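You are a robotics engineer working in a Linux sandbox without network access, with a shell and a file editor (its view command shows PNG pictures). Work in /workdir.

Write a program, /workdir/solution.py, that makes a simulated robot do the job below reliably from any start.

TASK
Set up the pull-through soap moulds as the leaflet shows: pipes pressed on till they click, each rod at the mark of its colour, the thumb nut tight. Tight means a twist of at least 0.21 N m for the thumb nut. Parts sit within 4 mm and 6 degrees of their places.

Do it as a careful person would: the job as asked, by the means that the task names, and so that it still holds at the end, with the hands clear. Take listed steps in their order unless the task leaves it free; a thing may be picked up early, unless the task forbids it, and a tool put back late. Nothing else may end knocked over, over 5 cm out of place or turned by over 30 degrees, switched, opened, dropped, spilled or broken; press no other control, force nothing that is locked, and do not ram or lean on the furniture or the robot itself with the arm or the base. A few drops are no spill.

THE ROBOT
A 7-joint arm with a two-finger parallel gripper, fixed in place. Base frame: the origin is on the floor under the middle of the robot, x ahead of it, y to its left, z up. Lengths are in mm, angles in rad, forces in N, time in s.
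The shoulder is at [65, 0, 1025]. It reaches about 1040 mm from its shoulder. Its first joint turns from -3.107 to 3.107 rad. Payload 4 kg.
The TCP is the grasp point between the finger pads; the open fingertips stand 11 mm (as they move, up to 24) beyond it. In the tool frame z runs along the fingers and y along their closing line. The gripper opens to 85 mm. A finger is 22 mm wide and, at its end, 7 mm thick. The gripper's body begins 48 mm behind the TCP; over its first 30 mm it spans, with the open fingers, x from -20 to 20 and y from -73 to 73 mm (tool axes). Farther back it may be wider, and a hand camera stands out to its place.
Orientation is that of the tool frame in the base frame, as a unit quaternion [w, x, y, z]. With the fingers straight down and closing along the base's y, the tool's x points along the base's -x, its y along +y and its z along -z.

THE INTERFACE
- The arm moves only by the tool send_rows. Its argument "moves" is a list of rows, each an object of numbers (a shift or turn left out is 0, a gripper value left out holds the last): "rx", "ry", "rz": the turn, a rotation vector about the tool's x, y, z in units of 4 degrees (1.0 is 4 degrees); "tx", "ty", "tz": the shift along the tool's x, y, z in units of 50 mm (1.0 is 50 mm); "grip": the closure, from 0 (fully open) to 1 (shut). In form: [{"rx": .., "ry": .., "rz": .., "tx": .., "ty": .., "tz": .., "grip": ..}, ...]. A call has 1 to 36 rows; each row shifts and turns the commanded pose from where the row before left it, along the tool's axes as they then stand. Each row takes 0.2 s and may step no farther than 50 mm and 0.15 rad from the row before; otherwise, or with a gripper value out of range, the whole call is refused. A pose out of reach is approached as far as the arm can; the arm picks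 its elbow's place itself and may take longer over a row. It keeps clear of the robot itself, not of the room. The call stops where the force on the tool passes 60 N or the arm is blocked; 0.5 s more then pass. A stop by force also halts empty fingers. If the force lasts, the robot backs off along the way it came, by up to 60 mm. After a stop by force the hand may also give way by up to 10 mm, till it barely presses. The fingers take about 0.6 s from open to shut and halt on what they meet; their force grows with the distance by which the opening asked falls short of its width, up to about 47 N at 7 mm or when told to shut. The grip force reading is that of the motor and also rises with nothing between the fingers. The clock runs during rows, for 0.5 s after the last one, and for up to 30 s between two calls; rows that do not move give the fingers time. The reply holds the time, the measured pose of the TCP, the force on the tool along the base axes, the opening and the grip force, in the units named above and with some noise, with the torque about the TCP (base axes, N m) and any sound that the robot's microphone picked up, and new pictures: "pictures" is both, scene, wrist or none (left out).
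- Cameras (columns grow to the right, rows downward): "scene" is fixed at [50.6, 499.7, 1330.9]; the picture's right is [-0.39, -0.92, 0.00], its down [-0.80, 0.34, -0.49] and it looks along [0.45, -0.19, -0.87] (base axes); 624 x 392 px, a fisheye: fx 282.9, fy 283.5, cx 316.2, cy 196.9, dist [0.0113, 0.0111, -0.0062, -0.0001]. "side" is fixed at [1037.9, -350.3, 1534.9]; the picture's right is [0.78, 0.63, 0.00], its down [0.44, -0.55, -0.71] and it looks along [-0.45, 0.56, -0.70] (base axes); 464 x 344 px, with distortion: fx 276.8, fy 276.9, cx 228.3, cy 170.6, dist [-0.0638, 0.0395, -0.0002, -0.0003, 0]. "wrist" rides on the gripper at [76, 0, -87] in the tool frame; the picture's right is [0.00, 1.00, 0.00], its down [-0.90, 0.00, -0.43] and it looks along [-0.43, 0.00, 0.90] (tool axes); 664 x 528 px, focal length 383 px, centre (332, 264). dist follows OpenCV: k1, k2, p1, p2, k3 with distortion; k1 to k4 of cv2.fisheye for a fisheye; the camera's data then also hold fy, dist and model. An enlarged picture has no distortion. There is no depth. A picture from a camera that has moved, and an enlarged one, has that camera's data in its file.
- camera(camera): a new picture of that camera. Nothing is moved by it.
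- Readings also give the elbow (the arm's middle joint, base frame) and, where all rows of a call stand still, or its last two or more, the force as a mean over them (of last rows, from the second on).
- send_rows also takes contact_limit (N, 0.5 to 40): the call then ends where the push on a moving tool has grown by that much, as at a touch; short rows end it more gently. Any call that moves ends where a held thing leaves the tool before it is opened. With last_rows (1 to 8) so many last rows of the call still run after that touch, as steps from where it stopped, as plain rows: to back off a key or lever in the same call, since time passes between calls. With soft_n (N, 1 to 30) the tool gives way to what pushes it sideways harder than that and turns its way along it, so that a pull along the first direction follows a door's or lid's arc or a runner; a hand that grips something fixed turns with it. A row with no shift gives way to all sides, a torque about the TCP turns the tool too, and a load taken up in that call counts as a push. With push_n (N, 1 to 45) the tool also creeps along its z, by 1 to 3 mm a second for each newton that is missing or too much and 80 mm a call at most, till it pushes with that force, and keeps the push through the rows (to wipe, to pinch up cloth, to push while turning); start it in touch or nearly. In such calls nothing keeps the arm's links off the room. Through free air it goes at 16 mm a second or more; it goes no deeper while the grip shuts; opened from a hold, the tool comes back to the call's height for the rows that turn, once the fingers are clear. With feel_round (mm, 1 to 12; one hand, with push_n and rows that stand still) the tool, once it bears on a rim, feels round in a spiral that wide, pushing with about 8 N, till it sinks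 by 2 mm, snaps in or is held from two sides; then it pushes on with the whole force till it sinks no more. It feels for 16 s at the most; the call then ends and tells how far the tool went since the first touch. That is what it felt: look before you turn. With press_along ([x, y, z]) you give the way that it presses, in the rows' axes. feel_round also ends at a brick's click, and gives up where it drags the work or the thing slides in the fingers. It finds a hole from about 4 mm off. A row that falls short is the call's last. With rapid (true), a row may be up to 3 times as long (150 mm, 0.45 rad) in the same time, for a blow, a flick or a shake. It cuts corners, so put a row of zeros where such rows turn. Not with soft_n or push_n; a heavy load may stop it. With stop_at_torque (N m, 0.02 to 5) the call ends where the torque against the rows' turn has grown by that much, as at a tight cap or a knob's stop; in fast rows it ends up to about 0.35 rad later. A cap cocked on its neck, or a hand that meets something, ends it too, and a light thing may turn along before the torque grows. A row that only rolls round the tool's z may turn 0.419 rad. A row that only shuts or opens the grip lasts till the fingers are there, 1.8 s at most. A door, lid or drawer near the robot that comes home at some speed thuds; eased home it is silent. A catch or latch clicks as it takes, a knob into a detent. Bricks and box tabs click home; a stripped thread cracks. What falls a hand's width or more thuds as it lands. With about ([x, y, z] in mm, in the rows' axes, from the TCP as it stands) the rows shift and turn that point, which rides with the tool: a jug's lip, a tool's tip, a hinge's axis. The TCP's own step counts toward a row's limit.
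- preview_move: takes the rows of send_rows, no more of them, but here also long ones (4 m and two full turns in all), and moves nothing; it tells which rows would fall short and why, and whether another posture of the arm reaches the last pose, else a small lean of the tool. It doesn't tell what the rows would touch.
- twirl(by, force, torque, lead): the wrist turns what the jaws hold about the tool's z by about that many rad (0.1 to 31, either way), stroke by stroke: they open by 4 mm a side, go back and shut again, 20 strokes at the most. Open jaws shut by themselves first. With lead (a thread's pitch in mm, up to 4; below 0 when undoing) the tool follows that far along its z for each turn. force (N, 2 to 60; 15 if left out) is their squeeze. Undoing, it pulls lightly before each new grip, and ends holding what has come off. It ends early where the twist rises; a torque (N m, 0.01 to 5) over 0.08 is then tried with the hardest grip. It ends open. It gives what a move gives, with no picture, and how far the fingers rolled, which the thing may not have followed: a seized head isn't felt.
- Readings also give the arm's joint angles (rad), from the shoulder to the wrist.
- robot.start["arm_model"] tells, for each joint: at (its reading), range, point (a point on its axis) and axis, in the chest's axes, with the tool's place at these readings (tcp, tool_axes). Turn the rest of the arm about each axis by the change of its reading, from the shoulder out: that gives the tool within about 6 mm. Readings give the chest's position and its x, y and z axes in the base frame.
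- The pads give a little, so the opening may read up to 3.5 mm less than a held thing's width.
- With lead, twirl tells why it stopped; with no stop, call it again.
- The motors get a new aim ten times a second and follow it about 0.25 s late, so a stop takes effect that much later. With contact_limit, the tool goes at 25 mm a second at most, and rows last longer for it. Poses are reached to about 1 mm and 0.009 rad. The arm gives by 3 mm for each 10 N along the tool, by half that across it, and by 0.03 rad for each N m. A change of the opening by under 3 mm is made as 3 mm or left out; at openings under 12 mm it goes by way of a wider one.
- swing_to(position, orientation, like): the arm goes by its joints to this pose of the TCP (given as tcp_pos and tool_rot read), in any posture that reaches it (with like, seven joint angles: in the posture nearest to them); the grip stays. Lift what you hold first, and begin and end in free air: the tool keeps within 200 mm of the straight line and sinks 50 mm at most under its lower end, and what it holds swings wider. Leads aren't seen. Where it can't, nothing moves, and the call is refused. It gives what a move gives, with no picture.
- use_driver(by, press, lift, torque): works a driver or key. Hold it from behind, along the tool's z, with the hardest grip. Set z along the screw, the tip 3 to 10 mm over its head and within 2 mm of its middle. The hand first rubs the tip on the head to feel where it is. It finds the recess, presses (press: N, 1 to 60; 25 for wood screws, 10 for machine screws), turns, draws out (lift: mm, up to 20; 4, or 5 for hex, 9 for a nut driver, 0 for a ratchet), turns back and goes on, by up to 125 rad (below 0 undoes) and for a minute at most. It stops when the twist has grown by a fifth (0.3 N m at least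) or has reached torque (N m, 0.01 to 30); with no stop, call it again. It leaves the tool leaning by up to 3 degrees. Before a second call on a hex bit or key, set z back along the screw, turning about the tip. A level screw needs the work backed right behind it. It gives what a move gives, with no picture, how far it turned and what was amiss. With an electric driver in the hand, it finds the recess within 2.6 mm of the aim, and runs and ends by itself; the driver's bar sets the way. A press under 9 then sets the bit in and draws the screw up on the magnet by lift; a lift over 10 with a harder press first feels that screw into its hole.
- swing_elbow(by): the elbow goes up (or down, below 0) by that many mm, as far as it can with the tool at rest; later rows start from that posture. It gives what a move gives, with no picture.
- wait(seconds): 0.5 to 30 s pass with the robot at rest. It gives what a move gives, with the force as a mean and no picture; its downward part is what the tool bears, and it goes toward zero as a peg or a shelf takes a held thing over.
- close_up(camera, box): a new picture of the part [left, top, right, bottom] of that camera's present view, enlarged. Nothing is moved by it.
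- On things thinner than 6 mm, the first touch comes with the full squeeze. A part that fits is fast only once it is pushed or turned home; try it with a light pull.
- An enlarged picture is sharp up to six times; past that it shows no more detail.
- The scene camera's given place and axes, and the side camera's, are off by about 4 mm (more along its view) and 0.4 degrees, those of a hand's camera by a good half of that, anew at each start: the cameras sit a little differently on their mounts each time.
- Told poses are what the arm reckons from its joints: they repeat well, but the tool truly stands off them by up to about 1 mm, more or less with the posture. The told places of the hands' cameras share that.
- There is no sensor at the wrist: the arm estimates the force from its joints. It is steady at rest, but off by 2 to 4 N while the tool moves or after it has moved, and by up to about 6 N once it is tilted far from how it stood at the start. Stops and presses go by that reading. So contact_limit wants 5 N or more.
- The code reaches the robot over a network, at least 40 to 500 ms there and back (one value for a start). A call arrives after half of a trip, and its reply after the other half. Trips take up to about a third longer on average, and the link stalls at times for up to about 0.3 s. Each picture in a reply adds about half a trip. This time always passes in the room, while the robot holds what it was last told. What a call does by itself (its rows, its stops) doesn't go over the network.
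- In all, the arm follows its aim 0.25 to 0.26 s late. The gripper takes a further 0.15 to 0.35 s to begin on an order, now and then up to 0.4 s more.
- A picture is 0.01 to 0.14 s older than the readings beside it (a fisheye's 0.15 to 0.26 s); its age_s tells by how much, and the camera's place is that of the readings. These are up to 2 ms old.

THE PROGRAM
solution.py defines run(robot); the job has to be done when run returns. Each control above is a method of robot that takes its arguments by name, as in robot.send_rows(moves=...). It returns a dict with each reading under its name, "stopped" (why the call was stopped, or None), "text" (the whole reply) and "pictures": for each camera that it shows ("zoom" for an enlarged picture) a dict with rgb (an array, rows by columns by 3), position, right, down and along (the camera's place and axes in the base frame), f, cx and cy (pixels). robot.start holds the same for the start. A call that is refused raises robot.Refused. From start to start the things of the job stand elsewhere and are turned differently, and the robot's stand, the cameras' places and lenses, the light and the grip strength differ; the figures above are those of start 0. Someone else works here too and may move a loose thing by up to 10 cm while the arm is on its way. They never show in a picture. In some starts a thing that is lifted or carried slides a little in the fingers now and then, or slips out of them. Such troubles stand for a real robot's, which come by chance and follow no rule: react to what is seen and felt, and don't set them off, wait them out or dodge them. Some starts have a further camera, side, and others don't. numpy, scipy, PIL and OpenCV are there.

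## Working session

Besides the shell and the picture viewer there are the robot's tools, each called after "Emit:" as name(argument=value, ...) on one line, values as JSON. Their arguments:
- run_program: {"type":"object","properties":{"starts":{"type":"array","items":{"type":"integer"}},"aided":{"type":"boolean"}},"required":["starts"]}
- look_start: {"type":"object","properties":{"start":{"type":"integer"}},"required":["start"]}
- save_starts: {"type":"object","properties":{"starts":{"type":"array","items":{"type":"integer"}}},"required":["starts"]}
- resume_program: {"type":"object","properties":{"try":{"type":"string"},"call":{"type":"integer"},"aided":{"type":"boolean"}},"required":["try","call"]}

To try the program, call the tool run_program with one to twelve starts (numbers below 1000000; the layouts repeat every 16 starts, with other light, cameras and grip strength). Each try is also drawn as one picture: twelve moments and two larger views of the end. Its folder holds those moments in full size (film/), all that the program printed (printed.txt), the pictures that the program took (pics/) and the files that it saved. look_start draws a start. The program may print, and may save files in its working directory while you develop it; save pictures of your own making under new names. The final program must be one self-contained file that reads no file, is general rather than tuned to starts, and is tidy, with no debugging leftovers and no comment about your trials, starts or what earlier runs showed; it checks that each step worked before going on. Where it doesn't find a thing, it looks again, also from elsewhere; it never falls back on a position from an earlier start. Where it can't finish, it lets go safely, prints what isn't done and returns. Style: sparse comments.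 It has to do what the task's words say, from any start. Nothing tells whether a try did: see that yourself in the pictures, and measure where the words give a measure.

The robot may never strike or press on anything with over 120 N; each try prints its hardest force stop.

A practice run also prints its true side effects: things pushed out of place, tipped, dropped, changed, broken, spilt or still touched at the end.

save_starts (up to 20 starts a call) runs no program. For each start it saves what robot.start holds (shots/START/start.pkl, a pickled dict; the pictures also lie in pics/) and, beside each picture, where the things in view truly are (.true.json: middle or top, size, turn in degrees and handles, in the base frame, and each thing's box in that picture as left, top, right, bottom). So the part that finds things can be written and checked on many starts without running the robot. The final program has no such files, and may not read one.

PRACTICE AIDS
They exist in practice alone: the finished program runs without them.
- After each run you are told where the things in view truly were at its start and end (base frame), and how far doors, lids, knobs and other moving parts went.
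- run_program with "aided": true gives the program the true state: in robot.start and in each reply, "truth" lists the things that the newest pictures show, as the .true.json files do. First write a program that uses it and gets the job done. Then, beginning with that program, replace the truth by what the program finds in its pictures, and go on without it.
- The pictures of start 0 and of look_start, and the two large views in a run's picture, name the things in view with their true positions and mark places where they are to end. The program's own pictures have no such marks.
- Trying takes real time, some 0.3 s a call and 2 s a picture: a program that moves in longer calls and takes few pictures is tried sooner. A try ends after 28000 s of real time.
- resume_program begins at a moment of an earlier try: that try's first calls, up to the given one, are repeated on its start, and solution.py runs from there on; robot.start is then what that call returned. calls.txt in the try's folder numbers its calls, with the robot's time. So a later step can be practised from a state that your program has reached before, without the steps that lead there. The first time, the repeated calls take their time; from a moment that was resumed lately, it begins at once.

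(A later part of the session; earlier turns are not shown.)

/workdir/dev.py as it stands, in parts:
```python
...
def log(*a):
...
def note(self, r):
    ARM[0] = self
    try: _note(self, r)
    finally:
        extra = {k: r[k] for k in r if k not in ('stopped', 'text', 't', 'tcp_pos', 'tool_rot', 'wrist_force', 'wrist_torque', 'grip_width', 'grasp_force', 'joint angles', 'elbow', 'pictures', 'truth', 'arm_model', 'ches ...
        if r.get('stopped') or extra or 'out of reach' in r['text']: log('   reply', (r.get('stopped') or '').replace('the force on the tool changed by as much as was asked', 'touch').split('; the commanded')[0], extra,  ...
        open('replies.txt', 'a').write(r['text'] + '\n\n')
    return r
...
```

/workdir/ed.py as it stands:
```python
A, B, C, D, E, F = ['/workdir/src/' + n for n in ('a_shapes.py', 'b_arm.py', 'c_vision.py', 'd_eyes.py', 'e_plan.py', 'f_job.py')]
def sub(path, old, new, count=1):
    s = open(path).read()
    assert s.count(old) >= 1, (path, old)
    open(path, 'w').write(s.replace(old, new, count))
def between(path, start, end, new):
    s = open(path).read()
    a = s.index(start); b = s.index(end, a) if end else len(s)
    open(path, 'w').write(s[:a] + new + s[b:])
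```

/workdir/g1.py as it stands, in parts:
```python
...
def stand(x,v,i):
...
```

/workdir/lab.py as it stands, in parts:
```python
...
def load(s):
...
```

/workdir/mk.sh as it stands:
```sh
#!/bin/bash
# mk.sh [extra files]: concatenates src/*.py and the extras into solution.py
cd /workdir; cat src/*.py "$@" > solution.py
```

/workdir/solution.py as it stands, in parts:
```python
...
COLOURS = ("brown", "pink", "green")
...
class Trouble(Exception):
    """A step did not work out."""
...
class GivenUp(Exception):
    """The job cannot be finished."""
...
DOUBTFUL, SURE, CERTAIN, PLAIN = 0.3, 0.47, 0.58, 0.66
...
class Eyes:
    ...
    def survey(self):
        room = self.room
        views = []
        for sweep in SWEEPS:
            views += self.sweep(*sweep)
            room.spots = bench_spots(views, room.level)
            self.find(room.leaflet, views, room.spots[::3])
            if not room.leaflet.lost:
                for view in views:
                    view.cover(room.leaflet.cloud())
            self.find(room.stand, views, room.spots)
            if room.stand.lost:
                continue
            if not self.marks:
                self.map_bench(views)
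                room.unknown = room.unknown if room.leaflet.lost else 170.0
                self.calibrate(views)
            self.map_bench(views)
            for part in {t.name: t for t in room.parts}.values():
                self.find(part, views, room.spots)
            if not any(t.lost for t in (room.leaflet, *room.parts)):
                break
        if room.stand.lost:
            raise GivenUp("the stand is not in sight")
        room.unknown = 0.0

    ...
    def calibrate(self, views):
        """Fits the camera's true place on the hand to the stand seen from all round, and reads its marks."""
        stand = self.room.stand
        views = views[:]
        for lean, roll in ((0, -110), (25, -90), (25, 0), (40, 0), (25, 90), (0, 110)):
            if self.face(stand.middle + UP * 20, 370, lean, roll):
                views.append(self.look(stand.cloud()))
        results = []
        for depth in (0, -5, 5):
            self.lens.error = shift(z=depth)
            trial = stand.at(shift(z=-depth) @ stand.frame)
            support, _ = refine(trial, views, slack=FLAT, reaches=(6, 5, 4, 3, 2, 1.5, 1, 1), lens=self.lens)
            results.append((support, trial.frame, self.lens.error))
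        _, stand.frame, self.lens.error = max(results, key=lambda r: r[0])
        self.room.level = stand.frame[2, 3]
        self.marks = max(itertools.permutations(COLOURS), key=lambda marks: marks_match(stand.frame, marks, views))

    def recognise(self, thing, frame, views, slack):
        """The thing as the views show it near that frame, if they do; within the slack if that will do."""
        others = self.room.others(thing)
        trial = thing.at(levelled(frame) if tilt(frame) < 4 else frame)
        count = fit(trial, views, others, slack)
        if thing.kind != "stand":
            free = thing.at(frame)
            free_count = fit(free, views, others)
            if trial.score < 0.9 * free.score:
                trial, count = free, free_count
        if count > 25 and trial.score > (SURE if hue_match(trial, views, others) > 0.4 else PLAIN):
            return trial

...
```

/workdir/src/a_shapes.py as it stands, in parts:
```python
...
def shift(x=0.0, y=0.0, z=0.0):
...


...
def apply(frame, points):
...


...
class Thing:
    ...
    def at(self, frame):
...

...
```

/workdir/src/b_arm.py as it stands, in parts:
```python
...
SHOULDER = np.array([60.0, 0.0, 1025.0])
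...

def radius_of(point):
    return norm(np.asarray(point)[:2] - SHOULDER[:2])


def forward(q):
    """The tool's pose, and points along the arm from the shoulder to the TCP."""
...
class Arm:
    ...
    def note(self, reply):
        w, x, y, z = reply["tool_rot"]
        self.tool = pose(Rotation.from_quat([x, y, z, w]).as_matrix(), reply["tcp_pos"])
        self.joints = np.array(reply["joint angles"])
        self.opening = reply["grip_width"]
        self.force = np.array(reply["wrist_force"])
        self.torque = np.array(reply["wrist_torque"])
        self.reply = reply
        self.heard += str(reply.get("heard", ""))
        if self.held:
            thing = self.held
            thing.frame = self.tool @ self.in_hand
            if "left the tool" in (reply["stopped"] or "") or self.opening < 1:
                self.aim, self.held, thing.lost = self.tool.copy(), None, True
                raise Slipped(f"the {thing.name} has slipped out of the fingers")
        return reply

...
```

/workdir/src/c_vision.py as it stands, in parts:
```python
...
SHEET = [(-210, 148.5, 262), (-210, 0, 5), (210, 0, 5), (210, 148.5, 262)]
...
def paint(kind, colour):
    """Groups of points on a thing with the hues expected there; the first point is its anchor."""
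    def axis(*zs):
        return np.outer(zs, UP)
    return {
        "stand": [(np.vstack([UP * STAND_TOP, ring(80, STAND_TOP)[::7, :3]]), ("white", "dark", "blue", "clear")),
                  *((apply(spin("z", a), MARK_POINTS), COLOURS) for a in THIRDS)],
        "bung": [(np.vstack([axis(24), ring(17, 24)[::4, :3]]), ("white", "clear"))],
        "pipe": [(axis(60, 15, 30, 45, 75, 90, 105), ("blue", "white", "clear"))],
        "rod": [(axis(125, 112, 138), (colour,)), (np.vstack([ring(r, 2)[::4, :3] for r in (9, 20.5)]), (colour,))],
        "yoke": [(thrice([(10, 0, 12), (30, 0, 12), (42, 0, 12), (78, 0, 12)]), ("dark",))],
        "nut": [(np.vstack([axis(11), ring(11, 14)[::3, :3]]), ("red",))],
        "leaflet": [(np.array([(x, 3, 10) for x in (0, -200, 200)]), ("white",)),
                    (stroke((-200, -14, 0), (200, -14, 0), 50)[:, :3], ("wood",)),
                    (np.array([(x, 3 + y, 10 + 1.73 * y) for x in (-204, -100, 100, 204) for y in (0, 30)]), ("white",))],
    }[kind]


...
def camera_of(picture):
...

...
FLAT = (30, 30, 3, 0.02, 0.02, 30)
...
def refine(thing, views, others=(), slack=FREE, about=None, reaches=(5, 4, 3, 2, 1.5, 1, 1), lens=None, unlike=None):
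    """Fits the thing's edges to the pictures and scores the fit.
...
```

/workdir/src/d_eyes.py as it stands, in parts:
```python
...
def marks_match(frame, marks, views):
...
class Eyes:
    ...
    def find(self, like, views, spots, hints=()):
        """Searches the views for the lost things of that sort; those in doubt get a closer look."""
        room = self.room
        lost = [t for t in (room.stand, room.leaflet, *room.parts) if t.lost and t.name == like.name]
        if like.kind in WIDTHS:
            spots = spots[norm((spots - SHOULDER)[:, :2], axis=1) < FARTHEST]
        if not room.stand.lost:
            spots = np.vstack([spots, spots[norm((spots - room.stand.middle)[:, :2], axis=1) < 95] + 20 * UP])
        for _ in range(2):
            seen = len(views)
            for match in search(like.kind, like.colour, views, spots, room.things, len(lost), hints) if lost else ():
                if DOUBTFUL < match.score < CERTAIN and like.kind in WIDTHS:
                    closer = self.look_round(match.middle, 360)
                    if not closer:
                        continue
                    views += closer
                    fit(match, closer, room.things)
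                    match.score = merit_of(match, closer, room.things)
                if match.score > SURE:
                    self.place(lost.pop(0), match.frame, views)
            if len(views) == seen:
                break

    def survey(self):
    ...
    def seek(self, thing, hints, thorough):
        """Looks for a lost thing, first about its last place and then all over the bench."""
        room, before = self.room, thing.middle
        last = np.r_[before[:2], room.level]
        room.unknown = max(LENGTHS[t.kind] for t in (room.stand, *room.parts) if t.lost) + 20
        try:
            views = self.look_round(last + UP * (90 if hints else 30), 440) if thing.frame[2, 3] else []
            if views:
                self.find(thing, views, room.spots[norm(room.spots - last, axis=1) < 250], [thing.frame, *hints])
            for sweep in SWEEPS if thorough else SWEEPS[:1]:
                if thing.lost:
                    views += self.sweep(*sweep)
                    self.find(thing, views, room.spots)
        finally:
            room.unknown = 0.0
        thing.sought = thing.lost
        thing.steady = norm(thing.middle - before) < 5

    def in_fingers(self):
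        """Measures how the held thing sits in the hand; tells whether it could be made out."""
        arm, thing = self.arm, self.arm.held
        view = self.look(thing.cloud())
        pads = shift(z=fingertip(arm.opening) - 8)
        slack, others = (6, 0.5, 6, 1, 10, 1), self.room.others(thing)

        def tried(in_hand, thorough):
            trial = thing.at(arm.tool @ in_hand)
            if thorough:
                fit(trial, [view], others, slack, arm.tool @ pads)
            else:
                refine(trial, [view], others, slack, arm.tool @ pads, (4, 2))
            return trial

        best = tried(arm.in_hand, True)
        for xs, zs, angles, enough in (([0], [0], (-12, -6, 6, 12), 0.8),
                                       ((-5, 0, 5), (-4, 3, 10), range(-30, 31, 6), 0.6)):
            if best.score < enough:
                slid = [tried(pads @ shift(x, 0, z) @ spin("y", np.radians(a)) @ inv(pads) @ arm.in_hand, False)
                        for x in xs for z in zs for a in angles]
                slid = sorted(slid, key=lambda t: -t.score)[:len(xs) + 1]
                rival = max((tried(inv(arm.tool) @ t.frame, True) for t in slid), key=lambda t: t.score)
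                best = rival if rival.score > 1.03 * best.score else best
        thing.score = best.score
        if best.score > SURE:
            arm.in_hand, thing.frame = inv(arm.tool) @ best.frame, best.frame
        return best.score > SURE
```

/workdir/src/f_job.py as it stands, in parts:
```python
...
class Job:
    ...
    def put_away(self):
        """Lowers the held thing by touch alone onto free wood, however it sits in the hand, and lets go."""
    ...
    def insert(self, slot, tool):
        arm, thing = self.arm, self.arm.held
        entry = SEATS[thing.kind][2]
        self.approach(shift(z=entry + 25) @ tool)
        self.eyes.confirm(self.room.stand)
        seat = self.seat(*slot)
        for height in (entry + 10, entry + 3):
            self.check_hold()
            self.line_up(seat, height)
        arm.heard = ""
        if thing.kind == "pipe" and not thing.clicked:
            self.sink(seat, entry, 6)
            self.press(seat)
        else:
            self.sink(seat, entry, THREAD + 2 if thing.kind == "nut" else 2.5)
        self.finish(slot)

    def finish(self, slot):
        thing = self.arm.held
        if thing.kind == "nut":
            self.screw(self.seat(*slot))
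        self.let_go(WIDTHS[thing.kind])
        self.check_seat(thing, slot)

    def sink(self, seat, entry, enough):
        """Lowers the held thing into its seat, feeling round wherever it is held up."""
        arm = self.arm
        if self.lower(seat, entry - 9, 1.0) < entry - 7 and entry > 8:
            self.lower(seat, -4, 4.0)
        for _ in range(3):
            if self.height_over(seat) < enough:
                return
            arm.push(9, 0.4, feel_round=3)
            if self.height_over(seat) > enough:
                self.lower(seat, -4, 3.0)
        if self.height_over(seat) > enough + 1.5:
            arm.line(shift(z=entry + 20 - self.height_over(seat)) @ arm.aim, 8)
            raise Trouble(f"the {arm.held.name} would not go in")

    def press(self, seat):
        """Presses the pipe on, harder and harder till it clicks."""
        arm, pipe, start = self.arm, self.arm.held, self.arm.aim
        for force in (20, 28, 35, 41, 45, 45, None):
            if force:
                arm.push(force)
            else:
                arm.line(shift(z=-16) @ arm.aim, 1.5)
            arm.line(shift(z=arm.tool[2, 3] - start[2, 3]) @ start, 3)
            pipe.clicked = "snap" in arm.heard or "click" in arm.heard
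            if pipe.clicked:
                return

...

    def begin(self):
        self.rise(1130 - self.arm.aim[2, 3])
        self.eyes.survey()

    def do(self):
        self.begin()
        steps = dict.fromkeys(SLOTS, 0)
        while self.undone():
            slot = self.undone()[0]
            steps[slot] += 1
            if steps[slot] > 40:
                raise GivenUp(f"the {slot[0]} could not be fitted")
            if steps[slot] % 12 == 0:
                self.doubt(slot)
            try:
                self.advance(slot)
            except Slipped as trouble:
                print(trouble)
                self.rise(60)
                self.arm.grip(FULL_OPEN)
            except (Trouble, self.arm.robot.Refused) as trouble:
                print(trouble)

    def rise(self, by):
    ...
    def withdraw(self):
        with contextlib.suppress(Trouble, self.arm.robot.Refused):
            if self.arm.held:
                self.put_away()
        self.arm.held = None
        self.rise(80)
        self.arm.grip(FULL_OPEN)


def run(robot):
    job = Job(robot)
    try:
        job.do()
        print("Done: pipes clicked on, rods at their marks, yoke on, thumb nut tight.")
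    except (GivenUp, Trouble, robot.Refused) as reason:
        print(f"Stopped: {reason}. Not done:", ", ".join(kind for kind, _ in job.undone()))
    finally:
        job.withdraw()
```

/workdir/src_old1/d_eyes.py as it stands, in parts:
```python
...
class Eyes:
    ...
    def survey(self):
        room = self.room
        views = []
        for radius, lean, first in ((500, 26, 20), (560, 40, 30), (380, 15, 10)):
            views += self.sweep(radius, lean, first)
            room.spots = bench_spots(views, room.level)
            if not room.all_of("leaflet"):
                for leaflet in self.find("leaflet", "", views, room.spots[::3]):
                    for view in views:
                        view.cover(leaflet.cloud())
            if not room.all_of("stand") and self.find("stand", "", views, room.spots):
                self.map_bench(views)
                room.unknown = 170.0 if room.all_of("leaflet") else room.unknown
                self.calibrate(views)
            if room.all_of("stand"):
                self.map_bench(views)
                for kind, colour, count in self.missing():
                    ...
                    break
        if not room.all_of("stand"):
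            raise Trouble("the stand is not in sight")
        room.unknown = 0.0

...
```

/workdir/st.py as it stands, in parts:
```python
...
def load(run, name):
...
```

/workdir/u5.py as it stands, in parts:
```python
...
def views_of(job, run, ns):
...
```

```bash
cd /workdir; for r in 025_start44 025_start45 025_start38 025_start41; do echo == $r; grep -n -B7 -A5 "PRINT" runs/$r/log.txt | grep -v "Done" | cut -c1-210 | head -48; done
```

```text
== 025_start44
88- 273.4 in_fingers v47 <pipe [288.6 572.  805.5] t89.9 s0.82 err[-2.4 -1.   0.5] T90> d [0.8 0.2 0.7] rot [-0.1 -0.3 -0.1] w 54.80
89- 273.4 == ('pipe', 1) call 143 real 561 cpu 79
90- 275.0 REFUSED swing_to it found no way there; nothing moved
91- 286.9 in_fingers v49 <pipe [143.8 663.8 831.6] t0.2 s0.35 err[ -5.2 -47.2 -19.4] T113> d [0. 0. 0.] rot [0. 0. 0.] w 55.20
92- 296.0    reply stopped in row 19: touch {} tcp [142.7 705.9 806.7] F [-0.7  0.1  1.4] w 55.20 
93- 299.3 put_away [] -> None v49
94- 299.3 !! set_down [] v49
95: 299.3 PRINT the pipe could not be made out in the hand
96- 299.3 == ('pipe', 1) call 156 real 608 cpu 81
97- 316.4 search pipe  [v50 v51 v52] [<pipe [148.4 768.2 767.4] t89.9 s0.77 err[-0.6  0.2 -0.6] T90>]
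98- 316.4 place [<pipe [148.4 768.2 767.4] t89.9 s0.35 err[-0.6  0.2 -0.6] T90>] -> None v52
99- 316.4 seek [<pipe [148.4 768.2 767.4] t89.9 s0.35 err[-0.6  0.2 -0.6] T90>] -> None v52
100- 316.4 == ('pipe', 1) call 163 real 628 cpu 84
--
255- 900.4 twirl [12 0.40] -> False v128
256- 922.3    reply the twist at the wrist rose to the torque asked for {'fingers rolled': 1.728, 'strokes': 3} tcp [505.  319.4 941. ] F [ 0.  -1.5 -0.5] w 47.50 
257- 922.3 twirl [12 0.40] -> True v128
258- 934.6    reply the twist at the wrist rose to the torque asked for {'fingers rolled': 0.017, 'strokes': 2} tcp [505.1 319.1 941. ] F [ 0.9  1.1 -0.6] w 47.50 
259- 934.6 twirl [2 0.40] -> True v128
260- 937.7 recognise [] -> <nut [506.  318.6 920.5] t0.0 s0.71 err[ 1.  -1.4  2.5] T0> v129
261- 937.7 check_seat [<nut [504.6 319.5 919. ] t0.0 s0.65 err[-0.4 -0.5  1. ] T0> [nut 0]] -> None v129
== 025_start45
49- 167.3 lower [[398.8  32.8 758.9] -3 1.00] -> 1.49 v27
50- 170.8 recognise [] -> <bung [398.1  33.9 776.4] t0.0 s0.68 err[-0.9  1.9  2.4] T1> v28
51- 170.8 check_seat [<bung [398.8  32.8 773.9] t0.0 s0.75 err[-0.2  0.8 -0.1] T1> [bung 1]] -> None v28
52- 170.8 == ('bung', 2) call 77 real 390 cpu 65
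53- 170.8 PICK <bung [273.2 156.2 756.9] t1.9 s0.00 err[0.2 0.2 1.9] T0> pitch 0.00 w 56.00 lean 1.93 ytilt -0.00
54- 182.7 recognise [] -> <bung [273.7 156.7 756.9] t0.0 s0.72 err[0.7 0.7 1.9] T0> v30
55- 182.7 place [<bung [273.7 156.7 756.9] t0.0 s0.00 err[0.7 0.7 1.9] T0>] -> None v30
56: 182.7 PRINT the bung lies otherwise than it seemed
57- 182.7 == ('bung', 2) call 83 real 402 cpu 66
58- 182.7 PICK <bung [273.7 156.7 756.9] t0.0 s0.00 err[0.7 0.7 1.9] T0> pitch 12.00 w 56.00 lean 12.00 ytilt 0.00
59- 189.1 recognise [] -> <bung [273.8 157.  756.9] t0.0 s0.76 err[0.8 1.  1.9] T0> v32
60- 189.1 place [<bung [273.8 157.  756.9] t0.0 s0.00 err[0.8 1.  1.9] T0>] -> None v32
61- 198.6 in_fingers v33 <bung [273.  157.  786.2] t0.5 s0.74 err[-0.   0.   1.2] T0> d [-1.  -0.1  1.3] rot [ 0.  -0.6 -0. ] w 56.10
--
131- 386.1 lower [[398.5  32.4 776.9] -4 4.00] -> 2.84 v67
132- 389.0    reply  {'heard': 'snap'} tcp [399.7  32.9 889.6] F [-1.7 -1.  19.9] w 56.10 
133- 389.0 push [20] -> tcp [399.7  32.9 889.6] F [-1.7 -1.  19.9] v67
134- 393.4 recognise [] -> <pipe [399.7  32.7 838.6] t0.0 s0.80 err[ 0.7 -0.3  2.6] T0> v68
135- 393.4 check_seat [<pipe [398.5  32.4 836.9] t0.0 s0.79 err[-0.5 -0.6  0.9] T0> [pipe 1]] -> None v68
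136- 393.4 == ('pipe', 2) call 224 real 735 cpu 78
137- 393.4 PICK <pipe [327.1 280.  777.2] t89.7 s0.00 err[1.1 0.  2.2] T90> pitch 45.00 w 56.00 lean 45.27 ytilt -0.00
138: 395.2 PRINT found no way for the arm
139- 395.2 == ('pipe', 2) call 225 real 740 cpu 82
140- 395.2 PICK <pipe [327.1 280.  777.2] t89.7 s0.00 err[1.1 0.  2.2] T90> pitch 45.00 w 56.00 lean 45.27 ytilt -0.00
141: 400.4 PRINT found no way for the arm
142- 400.4 == ('pipe', 2) call 226 real 749 cpu 87
143- 400.4 PICK <pipe [327.1 280.  777.2] t89.7 s0.00 err[1.1 0.  2.2] T90> pitch 45.00 w 56.00 lean 44.73 ytilt 0.00
144- 417.0 recognise [] -> <pipe [325.9 279.7 777.2] t89.7 s0.64 err[-0.1 -0.3  2.2] T90> v70
145- 417.0 place [<pipe [325.9 279.7 777.2] t89.7 s0.00 err[-0.1 -0.3  2.2] T90>] -> None v70
146- 426.9 in_fingers v71 <pipe [325.6 280.  807.6] t89.1 s0.74 err[-0.4 -0.   2.6] T90> d [ 0.3 -0.2 -0.1] rot [ 0.5 -0.6 -0.5] w 54.90
--
252- 865.4 twirl [12 0.40] -> False v122
253- 887.5    reply the twist at the wrist rose to the torque asked for {'fingers rolled': 1.676, 'strokes': 3} tcp [454.6  15.8 941.4] F [-0.5  1.  -0.7] w 47.70 
254- 887.5 twirl [12 0.40] -> True v122
255- 899.6    reply the twist at the wrist rose to the torque asked for {'fingers rolled': 0.0, 'strokes': 2} tcp [454.8  15.8 941.5] F [-0.2  0.3 -1.4] w 47.70 
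256- 899.6 twirl [2 0.40] -> True v122
257- 902.8 recognise [] -> <nut [454.6  14.9 921. ] t0.0 s0.70 err[ 0.6 -1.1  3. ] T0> v123
258- 902.8 check_seat [<nut [453.6  16.4 918.9] t0.0 s0.68 err[-0.4  0.4  0.9] T0> [nut 0]] -> None v123
== 025_start38
92- 365.4 push [9 0.40] -> tcp [448.7 455.4 790.7] F [-2.3  9.7  9. ] v52
93- 369.4 recognise [] -> <bung [449.1 456.  774.5] t0.0 s0.77 err[1.1 1.  1.5] T0> v53
94- 369.4 check_seat [<bung [448.1 456.5 774.3] t0.0 s0.76 err[0.1 1.5 1.3] T0> [bung 2]] -> None v53
95- 369.4 == ('pipe', 0) call 159 real 679 cpu 105
96- 369.4 PICK <pipe [ 85.1 687.4 809.6] t0.2 s0.00 err[-0.9  0.4  1.6] T0> pitch 0.00 w 56.00 lean 0.20 ytilt -0.00
97- 379.7 recognise [] -> <pipe [ 84.8 688.4 809.6] t0.0 s0.81 err[-1.2  1.4  1.6] T0> v55
98- 379.7 place [<pipe [ 84.8 688.4 809.6] t0.0 s0.00 err[-1.2  1.4  1.6] T0>] -> None v55
99: 379.7 PRINT the pipe lies otherwise than it seemed
100- 379.7 == ('pipe', 0) call 165 real 688 cpu 106
101- 379.7 PICK <pipe [ 84.8 688.4 809.6] t0.0 s0.00 err[-1.2  1.4  1.6] T0> pitch 8.00 w 56.00 lean 8.00 ytilt -0.00
102- 387.4 recognise [] -> <pipe [ 84.9 688.4 809.6] t0.0 s0.88 err[-1.1  1.4  1.6] T0> v57
103- 387.4 place [<pipe [ 84.9 688.4 809.6] t0.0 s0.00 err[-1.1  1.4  1.6] T0>] -> None v57
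104- 397.8 in_fingers v58 <pipe [ 84.4 688.7 839.8] t0.2 s0.82 err[-0.6  1.7  1.8] T0> d [ 0.3 -0.3  0.5] rot [-0.1  0.2 -0. ] w 56.10
105- 397.8 == ('pipe', 0) call 177 real 710 cpu 107
106: 402.0 PRINT the pipe is not where it was
107- 402.0 == ('pipe', 0) call 180 real 718 cpu 107
108- 421.5 search pipe  [v60 v61 v62] [<pipe [122.2 587.6 775.2] t90.2 s0.77 err[ 0.2  0.6 -0.8] T90>]
109- 421.5 place [<pipe [122.2 587.6 775.2] t90.2 s0.00 err[ 0.2  0.6 -0.8] T90>] -> None v62
110- 421.5 seek [<pipe [122.2 587.6 775.2] t90.2 s0.00 err[ 0.2  0.6 -0.8] T90>] -> None v62
111- 421.5 == ('pipe', 0) call 190 real 757 cpu 114
--
284-1092.9 twirl [12 0.40] -> False v143
285-1115.5    reply the twist at the wrist rose to the torque asked for {'fingers rolled': 1.588, 'strokes': 3} tcp [394.3 473.1 942.8] F [-1.2  1.5  3. ] w 47.70 
286-1115.5 twirl [12 0.40] -> True v143
287-1127.8    reply the twist at the wrist rose to the torque asked for {'fingers rolled': 0.017, 'strokes': 2} tcp [394.4 472.9 943. ] F [-0.4  2.3  1.6] w 47.70 
288-1127.8 twirl [2 0.40] -> True v143
289-1130.9 recognise [] -> <nut [395.1 472.8 920.8] t0.0 s0.70 err[2.1 0.8 2.8] T0> v144
290-1130.9 check_seat [<nut [393.1 473.5 919.3] t0.0 s0.67 err[0.1 1.5 1.3] T0> [nut 0]] -> None v144
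== 025_start41
33- 143.6 recognise [] -> <green rod [ 632.6 -143.   815.9] t0.0 s0.65 err[0.6 1.  0.9] T0> v22
34- 143.6 place [<green rod [ 632.6 -143.   815.9] t0.0 s0.79 err[0.6 1.  0.9] T0>] -> None v22
35- 143.6 set_down [] -> None v22
36- 143.6 == ('bung', 0) call 58 real 366 cpu 76
37- 143.6 PICK <bung [321.5  77.8 755. ] t2.0 s0.00 err[ 1.5 -0.2 -0. ] T0> pitch 0.00 w 56.00 lean 2.04 ytilt -0.00
38- 153.2 recognise [] -> <bung [321.8  77.7 755. ] t0.0 s0.74 err[ 1.8 -0.3  0. ] T0> v24
39- 153.2 place [<bung [321.8  77.7 755. ] t0.0 s0.00 err[ 1.8 -0.3  0. ] T0>] -> None v24
40: 153.2 PRINT the bung lies otherwise than it seemed
41- 153.2 == ('bung', 0) call 64 real 376 cpu 77
42- 153.2 PICK <bung [321.8  77.7 755. ] t0.0 s0.00 err[ 1.8 -0.3  0. ] T0> pitch 12.00 w 56.00 lean 12.00 ytilt 0.00
43- 159.2 recognise [] -> <bung [322.1  77.9 755. ] t0.0 s0.76 err[ 2.1 -0.1  0. ] T0> v26
44- 159.2 place [<bung [322.1  77.9 755. ] t0.0 s0.00 err[ 2.1 -0.1  0. ] T0>] -> None v26
45- 168.2 in_fingers v27 <bung [321.8  78.  785.6] t0.4 s0.78 err[1.8 0.  0.6] T0> d [-0.2 -0.3 -0.4] rot [-0.  -0.6  0. ] w 56.20
--
110- 338.2 recognise [] -> <pipe [546.3 235.3 775.8] t89.9 s0.73 err[ 1.3  1.3 -0.2] T90> v64
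111- 338.2 place [<pipe [546.3 235.3 775.8] t89.9 s0.00 err[ 1.3  1.3 -0.2] T90>] -> None v64
112- 347.9 in_fingers v65 <pipe [546.2 236.3 806.6] t90.0 s0.81 err[1.2 2.3 0.6] T90> d [-0.2 -0.  -0.3] rot [0.3 0.1 0.3] w 55.10
113- 347.9 == ('pipe', 0) call 199 real 651 cpu 91
114- 354.2 REFUSED swing_to it found no way there; nothing moved
115- 358.4    reply the held thing left the tool {'heard': 'thud'} tcp [623.7 392.7 939.4] F [-4.8  0.  -1.2] w 20.90 
116- 358.4 !! set_down [] v65
117: 358.4 PRINT the pipe has slipped out of the fingers
118- 361.4 == ('pipe', 0) call 206 real 673 cpu 91
119- 378.9 search pipe  [v66 v67 v68] [<pipe [650.6 391.4 767.7] t89.9 s0.80 err[ 2.6 -0.6 -0.3] T90>]
120- 378.9 place [<pipe [650.6 391.4 767.7] t89.9 s0.81 err[ 2.6 -0.6 -0.3] T90>] -> None v68
121- 378.9 seek [<pipe [650.6 391.4 767.7] t89.9 s0.81 err[ 2.6 -0.6 -0.3] T90>] -> None v68
122- 378.9 == ('pipe', 0) call 212 real 693 cpu 94
--
328-1145.2 twirl [12 0.40] -> False v173
329-1167.0    reply the twist at the wrist rose to the torque asked for {'fingers rolled': 1.693, 'strokes': 3} tcp [525.8  16.5 939.5] F [ 0.  -1.7 -0.8] w 47.50 
330-1167.0 twirl [12 0.40] -> True v173
331-1179.0    reply the twist at the wrist rose to the torque asked for {'fingers rolled': 0.017, 'strokes': 2} tcp [525.7  16.5 939.7] F [-1.1 -1.5 -1.5] w 47.50 
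332-1179.0 twirl [2 0.40] -> True v173
333-1181.9 recognise [] -> <nut [526.7  15.8 920.6] t0.0 s0.67 err[ 2.7 -1.2  2.6] T0> v174
334-1181.9 check_seat [<nut [525.9  16.7 919.4] t0.0 s0.67 err[ 1.9 -0.3  1.4] T0> [nut 0]] -> None v174
```

View /workdir/runs/025_start46/film.png

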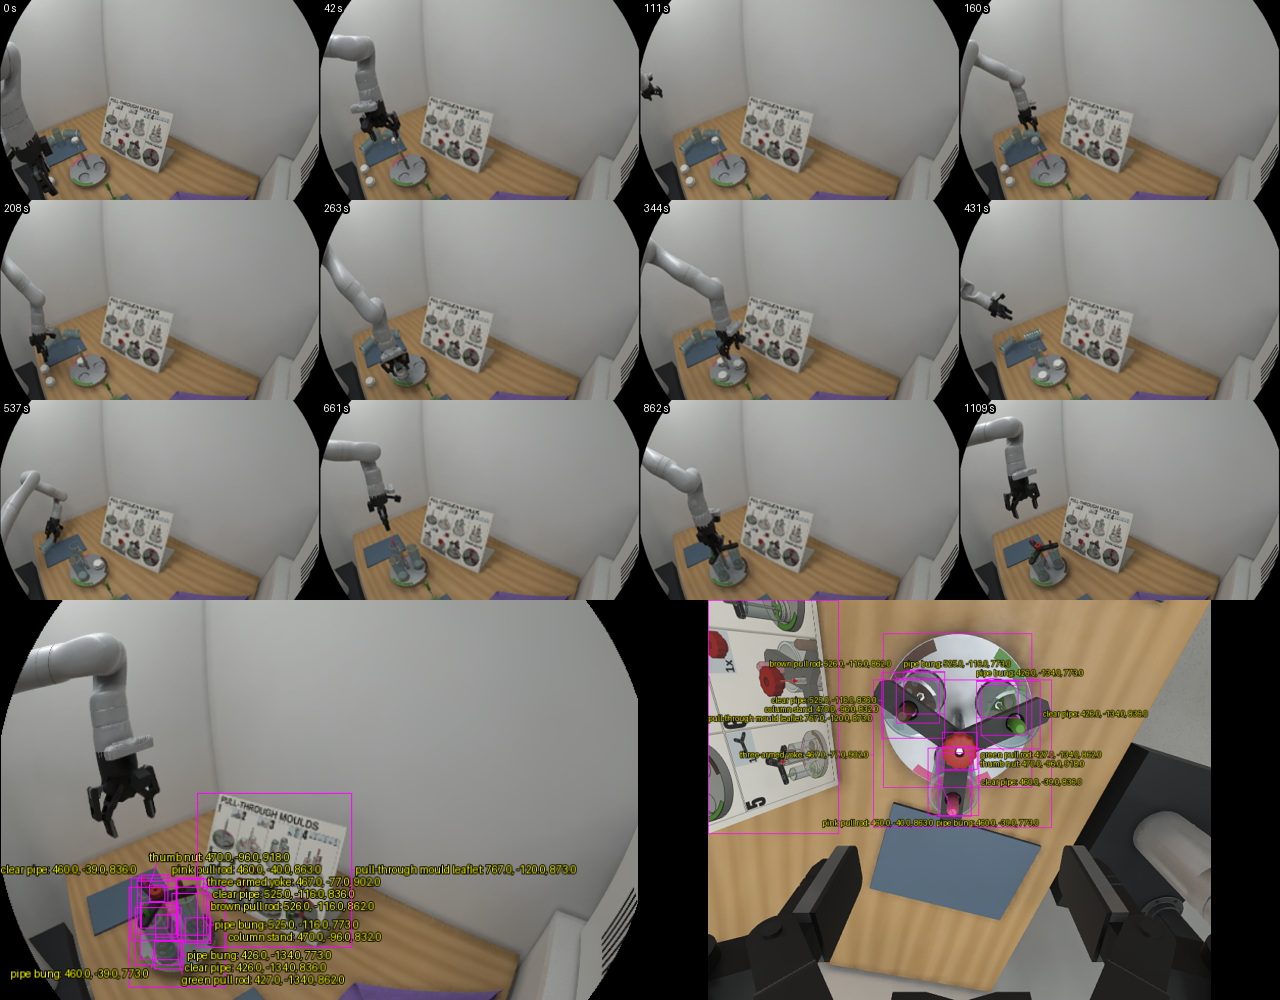

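```bash
cd /workdir; ls v | head -50; ls pics | head; ls runs | head -20
```

```text
a.png
b.png
c.png
dv.png
scene0.png
scene1.png
scene2.png
scene3.png
wrist0.png
wrist1.png
wrist2.png
wrist3.png
002_start1
003_start1
004_start0
005_start15
006_start2
007_start16
007_start17
007_start18
007_start19
007_start20
007_start21
007_start22
007_start23
008_start24
008_start25
008_start26
008_start27
008_start28
008_start29
008_start30
```

```bash
cd /workdir; python3 - <<'E'
import cv2
a=cv2.imread('runs/025_start46/film/'+sorted(__import__('os').listdir('runs/025_start46/film'))[0]); print(a.shape)
import os; print(sorted(os.listdir('runs/025_start46/film')))
E
python3 sv.py 025_start46 2 1.2 3 4
```

```text
(400, 640, 3)
['00_0s.png', '01_42s.png', '02_111s.png', '03_160s.png', '04_208s.png', '05_263s.png', '06_344s.png', '07_431s.png', '08_537s.png', '09_661s.png', '10_862s.png', '11_1109s.png']
```

View /workdir/start0/pics/000_scene.png

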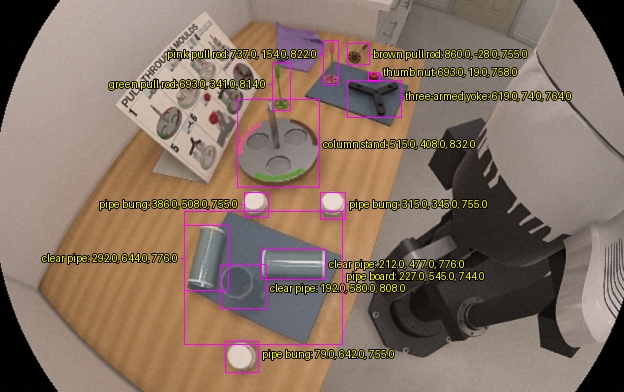

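```bash
cd /workdir; ls runs/002_start1/pics | head -30; ls runs/003_start1/pics | head -5; ls data | head; python3 - <<'E'
from st import *
import glob
best=[]
for run in ('025_start46','025_start43','025_start39','025_start44'):
    j=load(run, min(int(f.split('_')[-1][:-4]) for f in glob.glob(f'runs/{run}/state_*.pkl')))
    L=j.room.leaflet
    for f in sorted(glob.glob(f'runs/{run}/view*.pkl'))[:25]:
        d=pickle.load(open(f,'rb')); p=d['pic']
        loc=apply(inv(camera_of(p)), apply(L.frame, SHEET)); px=loc[:,:2]/loc[:,2:]*p['f']+(p['cx'],p['cy'])
        m=min(px[:,0].min(),px[:,1].min(),664-px[:,0].max(),528-px[:,1].max())
        if (loc[:,2]>0).all(): best.append((m,f))
print(sorted(best)[-4:])
E
```

```text
000_scene.json
000_scene.png
000_side.json
000_side.png
000_wrist.json
000_wrist.png
000_scene.json
000_scene.png
000_side.json
000_side.png
000_wrist.json
16.pkl
17.pkl
18.pkl
19.pkl
20.pkl
21.pkl
22.pkl
23.pkl
24.pkl
25.pkl
[(np.float64(-222.67142330240637), 'runs/025_start43/view014.pkl'), (np.float64(-203.2232943035633), 'runs/025_start46/view014.pkl'), (np.float64(-159.59151756399967), 'runs/025_start46/view020.pkl'), (np.float64(-41.917549454221216), 'runs/025_start43/view023.pkl')]
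```

```bash
cd /workdir; python3 - <<'E'
from st import *
j=load('025_start43', min(int(f.split('_')[-1][:-4]) for f in glob.glob('runs/025_start43/state_*.pkl')))
L=j.room.leaflet
d=pickle.load(open('runs/025_start43/view023.pkl','rb')); p=d['pic']
loc=apply(inv(camera_of(p)), apply(L.frame, SHEET)); px=loc[:,:2]/loc[:,2:]*p['f']+(p['cx'],p['cy'])
im=cv2.imdecode(p['rgb'],1)[...,::-1]
H=cv2.getPerspectiveTransform(px.astype(np.float32), np.float32([(0,0),(0,891),(1260,891),(1260,0)]))
cv2.imwrite('v/a.png', cv2.warpPerspective(np.ascontiguousarray(im),H,(1260,891),flags=cv2.INTER_CUBIC))
E
```

```text
(no output)
```

View /workdir/v/a.png

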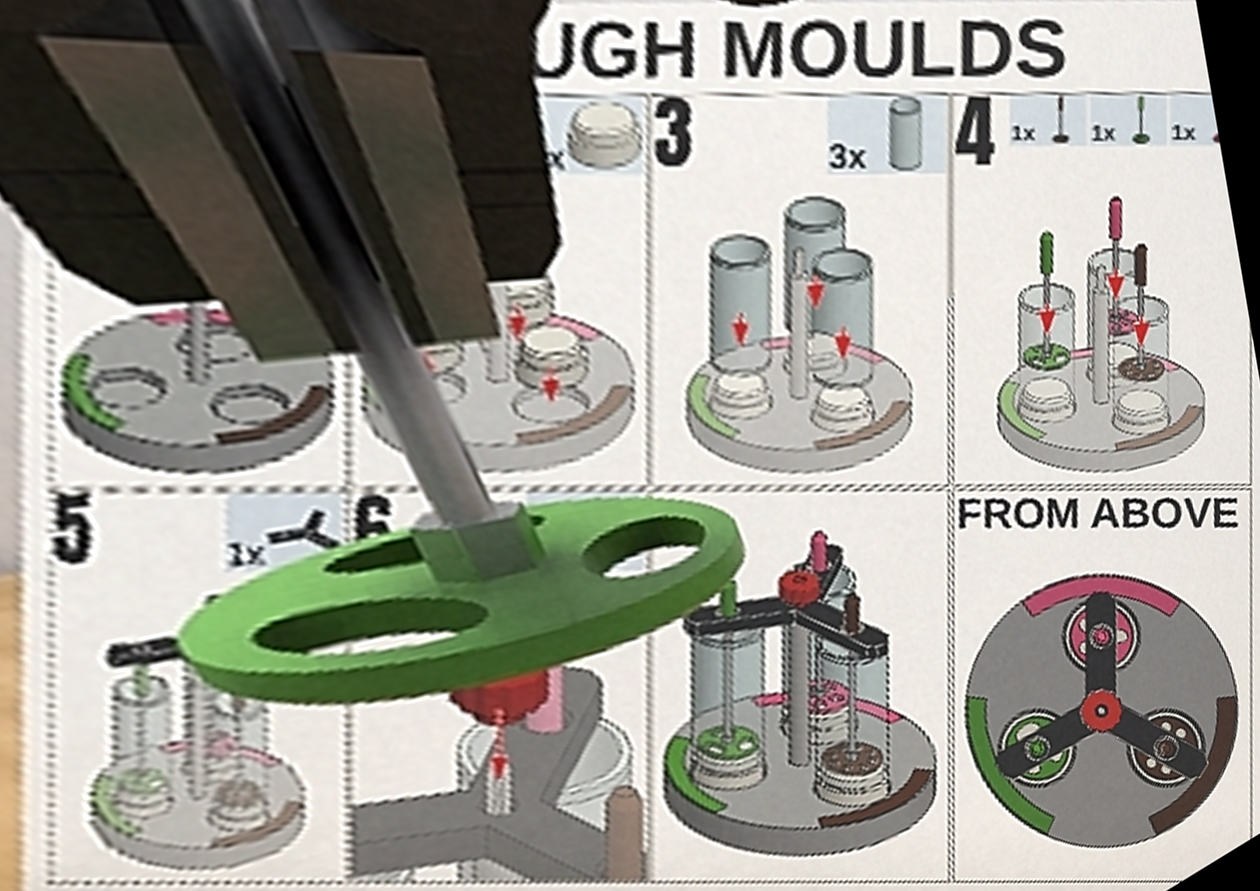

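```bash
cd /workdir; sh mk.sh; awk 'length>120 {print FILENAME": "FNR": "length}' src/*.py; python3 - <<'E'
import ast,re,collections
s=open('solution.py').read(); t=ast.parse(s)
names=collections.Counter(re.findall(r'[A-Za-z_]\w*',s))
defs=set()
for n in ast.walk(t):
    if isinstance(n,(ast.FunctionDef,ast.ClassDef)): defs.add(n.name)
    if isinstance(n,ast.Name) and isinstance(n.ctx,ast.Store): defs.add(n.id)
    if isinstance(n,ast.Attribute) and isinstance(n.ctx,ast.Store): defs.add(n.attr)
    if isinstance(n,ast.arg): defs.add(n.arg)
print('once:',[d for d in defs if names[d]<2])
loads={n.attr for n in ast.walk(t) if isinstance(n,ast.Attribute) and isinstance(n.ctx,ast.Load)}
print('attrs never read:',{n.attr for n in ast.walk(t) if isinstance(n,ast.Attribute) and isinstance(n.ctx,ast.Store)}-loads)
for f in ast.walk(t):
    if isinstance(f,ast.FunctionDef):
        st={n.id for n in ast.walk(f) if isinstance(n,ast.Name) and isinstance(n.ctx,ast.Store)}|{a.arg for a in f.args.args}
        ld={n.id for n in ast.walk(f) if isinstance(n,ast.Name) and isinstance(n.ctx,ast.Load)}
        u=st-ld-{'_','self'}
        if u: print(f.name,u)
print(len(s.splitlines()))
E
python3 --version
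```

```text
src/c_vision.py: 70: 122
once: ['radius_of', 'run']
attrs never read: {'force', 'torque'}
check_hold {'arm'}
press {'seat'}
1738
Python 3.13.15
```

```bash
cd /workdir; python3 - <<'E'
from ed import *
sub(B, '''def radius_of(point):
    return norm(np.asarray(point)[:2] - SHOULDER[:2])


''', '')
sub(B, '''        self.force = np.array(reply["wrist_force"])
        self.torque = np.array(reply["wrist_torque"])
''', '')
sub(F, '''        arm, thing = self.arm, self.arm.held
        if not self.eyes.in_fingers():''', '''        thing = self.arm.held
        if not self.eyes.in_fingers():''')
sub(F, 'self.press(seat)', 'self.press()')
sub(F, 'def press(self, seat):', 'def press(self):')
sub(C, '''                    (np.array([(x, 3 + y, 10 + 1.73 * y) for x in (-204, -100, 100, 204) for y in (0, 30)]), ("white",))],''',
 '''                    (np.array([(x, 3 + y, 10 + 1.73 * y) for x in (-204, -100, 100, 204) for y in (0, 30)]),
                     ("white",))],''')
sub(D, '''        lost = [t for t in (room.stand, room.leaflet, *room.parts) if t.lost and t.name == like.name]
''', '''        lost = [t for t in (room.stand, room.leaflet, *room.parts) if t.lost and t.name == like.name]
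        if not views:
            return
''')
sub(D, '''            if views:
                self.find(thing, views, room.spots[norm(room.spots - last, axis=1) < 250], [thing.frame, *hints])
''', '''            self.find(thing, views, room.spots[norm(room.spots - last, axis=1) < 250], [thing.frame, *hints])
''')
sub(F, '''    def begin(self):
        self.rise(1130 - self.arm.aim[2, 3])
        self.eyes.survey()

    def do(self):
        self.begin()
''', '''    def do(self):
        self.rise(1130 - self.arm.aim[2, 3])
        self.eyes.survey()
''')
sub(F, '''        with contextlib.suppress(Trouble, self.arm.robot.Refused):
            if self.arm.held:
                self.put_away()
''', '''        for _ in range(3):
            with contextlib.suppress(Trouble, self.arm.robot.Refused):
                if self.arm.held:
                    self.put_away()
''')
sub(F, '''    except (GivenUp, Trouble, robot.Refused) as reason:''', '''    except Exception as reason:''')
sub('/workdir/dev.py', "'F', self.force,", "'F', np.array(r['wrist_force']),")
E
grep -n "def survey" -A22 src/d_eyes.py; tail -30 src/f_job.py
```

```text
113:    def survey(self):
114-        room = self.room
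115-        views = []
116-        for sweep in SWEEPS:
117-            views += self.sweep(*sweep)
118-            room.spots = bench_spots(views, room.level)
119-            self.find(room.leaflet, views, room.spots[::3])
120-            if not room.leaflet.lost:
121-                for view in views:
122-                    view.cover(room.leaflet.cloud())
123-            self.find(room.stand, views, room.spots)
124-            if room.stand.lost:
125-                continue
126-            if not self.marks:
127-                self.map_bench(views)
128-                room.unknown = room.unknown if room.leaflet.lost else 170.0
129-                self.calibrate(views)
130-            self.map_bench(views)
131-            for part in {t.name: t for t in room.parts}.values():
132-                self.find(part, views, room.spots)
133-            if not any(t.lost for t in (room.leaflet, *room.parts)):
134-                break
135-        if room.stand.lost:
                self.advance(slot)
            except Slipped as trouble:
                print(trouble)
                self.rise(60)
                self.arm.grip(FULL_OPEN)
            except (Trouble, self.arm.robot.Refused) as trouble:
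                print(trouble)

    def rise(self, by):
        self.arm.line(within_reach(shift(z=by) @ self.arm.aim), 15)

    def withdraw(self):
        for _ in range(3):
            with contextlib.suppress(Trouble, self.arm.robot.Refused):
                if self.arm.held:
                    self.put_away()
        self.arm.held = None
        self.rise(80)
        self.arm.grip(FULL_OPEN)


def run(robot):
    job = Job(robot)
    try:
        job.do()
        print("Done: pipes clicked on, rods at their marks, yoke on, thumb nut tight.")
    except Exception as reason:
        print(f"Stopped: {reason}. Not done:", ", ".join(kind for kind, _ in job.undone()))
    finally:
        job.withdraw()
```

```bash
cd /workdir; cat > u12.py <<'E'
from st import *
from u5 import views_of
import re
for d in sorted(glob.glob('runs/02[45]_*')):
    run=d.split('/')[1]
    j = load(run, min(int(f.split('_')[-1][:-4]) for f in glob.glob(d + '/state_*.pkl'))); r = j.room
    L=open(d+'/log.txt').read()
    n=int(re.findall(r'search stand\s+v0-(\d+)',L)[0])+1
    err = j.eyes.lens.error.copy(); vs = views_of(j, run, range(n+6)); j.eyes.lens.error = err
    t=r.stand.at(r.stand.frame); refine(t, vs, slack=FLAT, reaches=(1,))
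    t2=r.stand.at(r.stand.frame); refine(t2, vs[n:], slack=FLAT, reaches=(1,))
    out=[]
    for dx in (15,40,80):
        t3=r.stand.at(shift(dx)@r.stand.frame); refine(t3, vs[n:], slack=FLAT, reaches=(1,)); out.append(round(t3.score,2))
    print(run,n,round(t.score,2),round(t2.score,2),out, round(float(marks_match(r.stand.frame,j.eyes.marks,vs)),2), r.level.round(1))
E
python3 u12.py
```

```text
024_start32 7 0.78 0.82 [np.float64(0.18), np.float64(0.15), np.float64(0.16)] 3.0 740.9
024_start33 7 0.83 0.84 [np.float64(0.2), np.float64(0.16), np.float64(0.17)] 2.96 741.2
024_start34 7 0.8 0.83 [np.float64(0.2), np.float64(0.15), np.float64(0.16)] 2.98 740.9
024_start35 7 0.81 0.82 [np.float64(0.18), np.float64(0.14), np.float64(0.15)] 2.96 741.6
024_start36 7 0.83 0.86 [np.float64(0.22), np.float64(0.17), np.float64(0.18)] 3.0 740.5
024_start37 7 0.77 0.84 [np.float64(0.19), np.float64(0.18), np.float64(0.15)] 3.0 740.8
024_start40 7 0.82 0.86 [np.float64(0.19), np.float64(0.15), np.float64(0.18)] 2.94 741.0
024_start43 7 0.83 0.86 [np.float64(0.21), np.float64(0.15), np.float64(0.17)] 2.9 741.1
024_start46 7 0.82 0.84 [np.float64(0.18), np.float64(0.16), np.float64(0.13)] 3.0 741.9
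024_start47 7 0.86 0.87 [np.float64(0.2), np.float64(0.15), np.float64(0.15)] 2.98 741.2
025_start38 7 0.81 0.83 [np.float64(0.19), np.float64(0.15), np.float64(0.14)] 2.92 741.3
025_start39 7 0.85 0.86 [np.float64(0.18), np.float64(0.14), np.float64(0.15)] 2.9 741.3
025_start41 7 0.8 0.81 [np.float64(0.19), np.float64(0.14), np.float64(0.15)] 2.96 741.4
025_start42 7 0.83 0.84 [np.float64(0.18), np.float64(0.15), np.float64(0.15)] 2.98 740.7
025_start43 7 0.83 0.87 [np.float64(0.21), np.float64(0.15), np.float64(0.17)] 2.9 741.4
025_start44 7 0.8 0.85 [np.float64(0.18), np.float64(0.15), np.float64(0.15)] 2.94 741.0
025_start45 7 0.8 0.82 [np.float64(0.17), np.float64(0.15), np.float64(0.11)] 2.93 740.9
025_start46 7 0.83 0.84 [np.float64(0.18), np.float64(0.16), np.float64(0.14)] 3.0 741.9
```

```bash
cd /workdir; python3 - <<'E'
from ed import *
between(D, '''            results.append((support, trial.frame, self.lens.error))''', '''    def recognise(''', '''            results.append((support, trial, self.lens.error))
        _, best, self.lens.error = max(results, key=lambda r: r[0])
        marks = max(itertools.permutations(COLOURS), key=lambda marks: marks_match(best.frame, marks, views))
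        if best.score < SURE or marks_match(best.frame, marks, views) < 2:
            self.lens.error, stand.lost = np.eye(4), True
            raise Trouble("the stand could not be measured")
        stand.frame, self.room.level, self.marks = best.frame, best.frame[2, 3], marks

''')
sub(F, '''    def do(self):
        self.rise(1130 - self.arm.aim[2, 3])
        self.eyes.survey()
''', '''    def begin(self):
        self.rise(1130 - self.arm.aim[2, 3])
        for _ in range(3):
            try:
                return self.eyes.survey()
            except Trouble as trouble:
                print(trouble)
        raise GivenUp("the bench could not be surveyed")

    def do(self):
        self.begin()
''')
sub(D, '''            raise GivenUp("the stand is not in sight")''', '''            raise Trouble("the stand is not in sight")''')
E
sh mk.sh; awk 'length>120' solution.py; python3 -c "
import solution; print('ok')"; grep -n -i -E "start|trial|run " solution.py | grep -E '#|"""'
```

```text
ok
```

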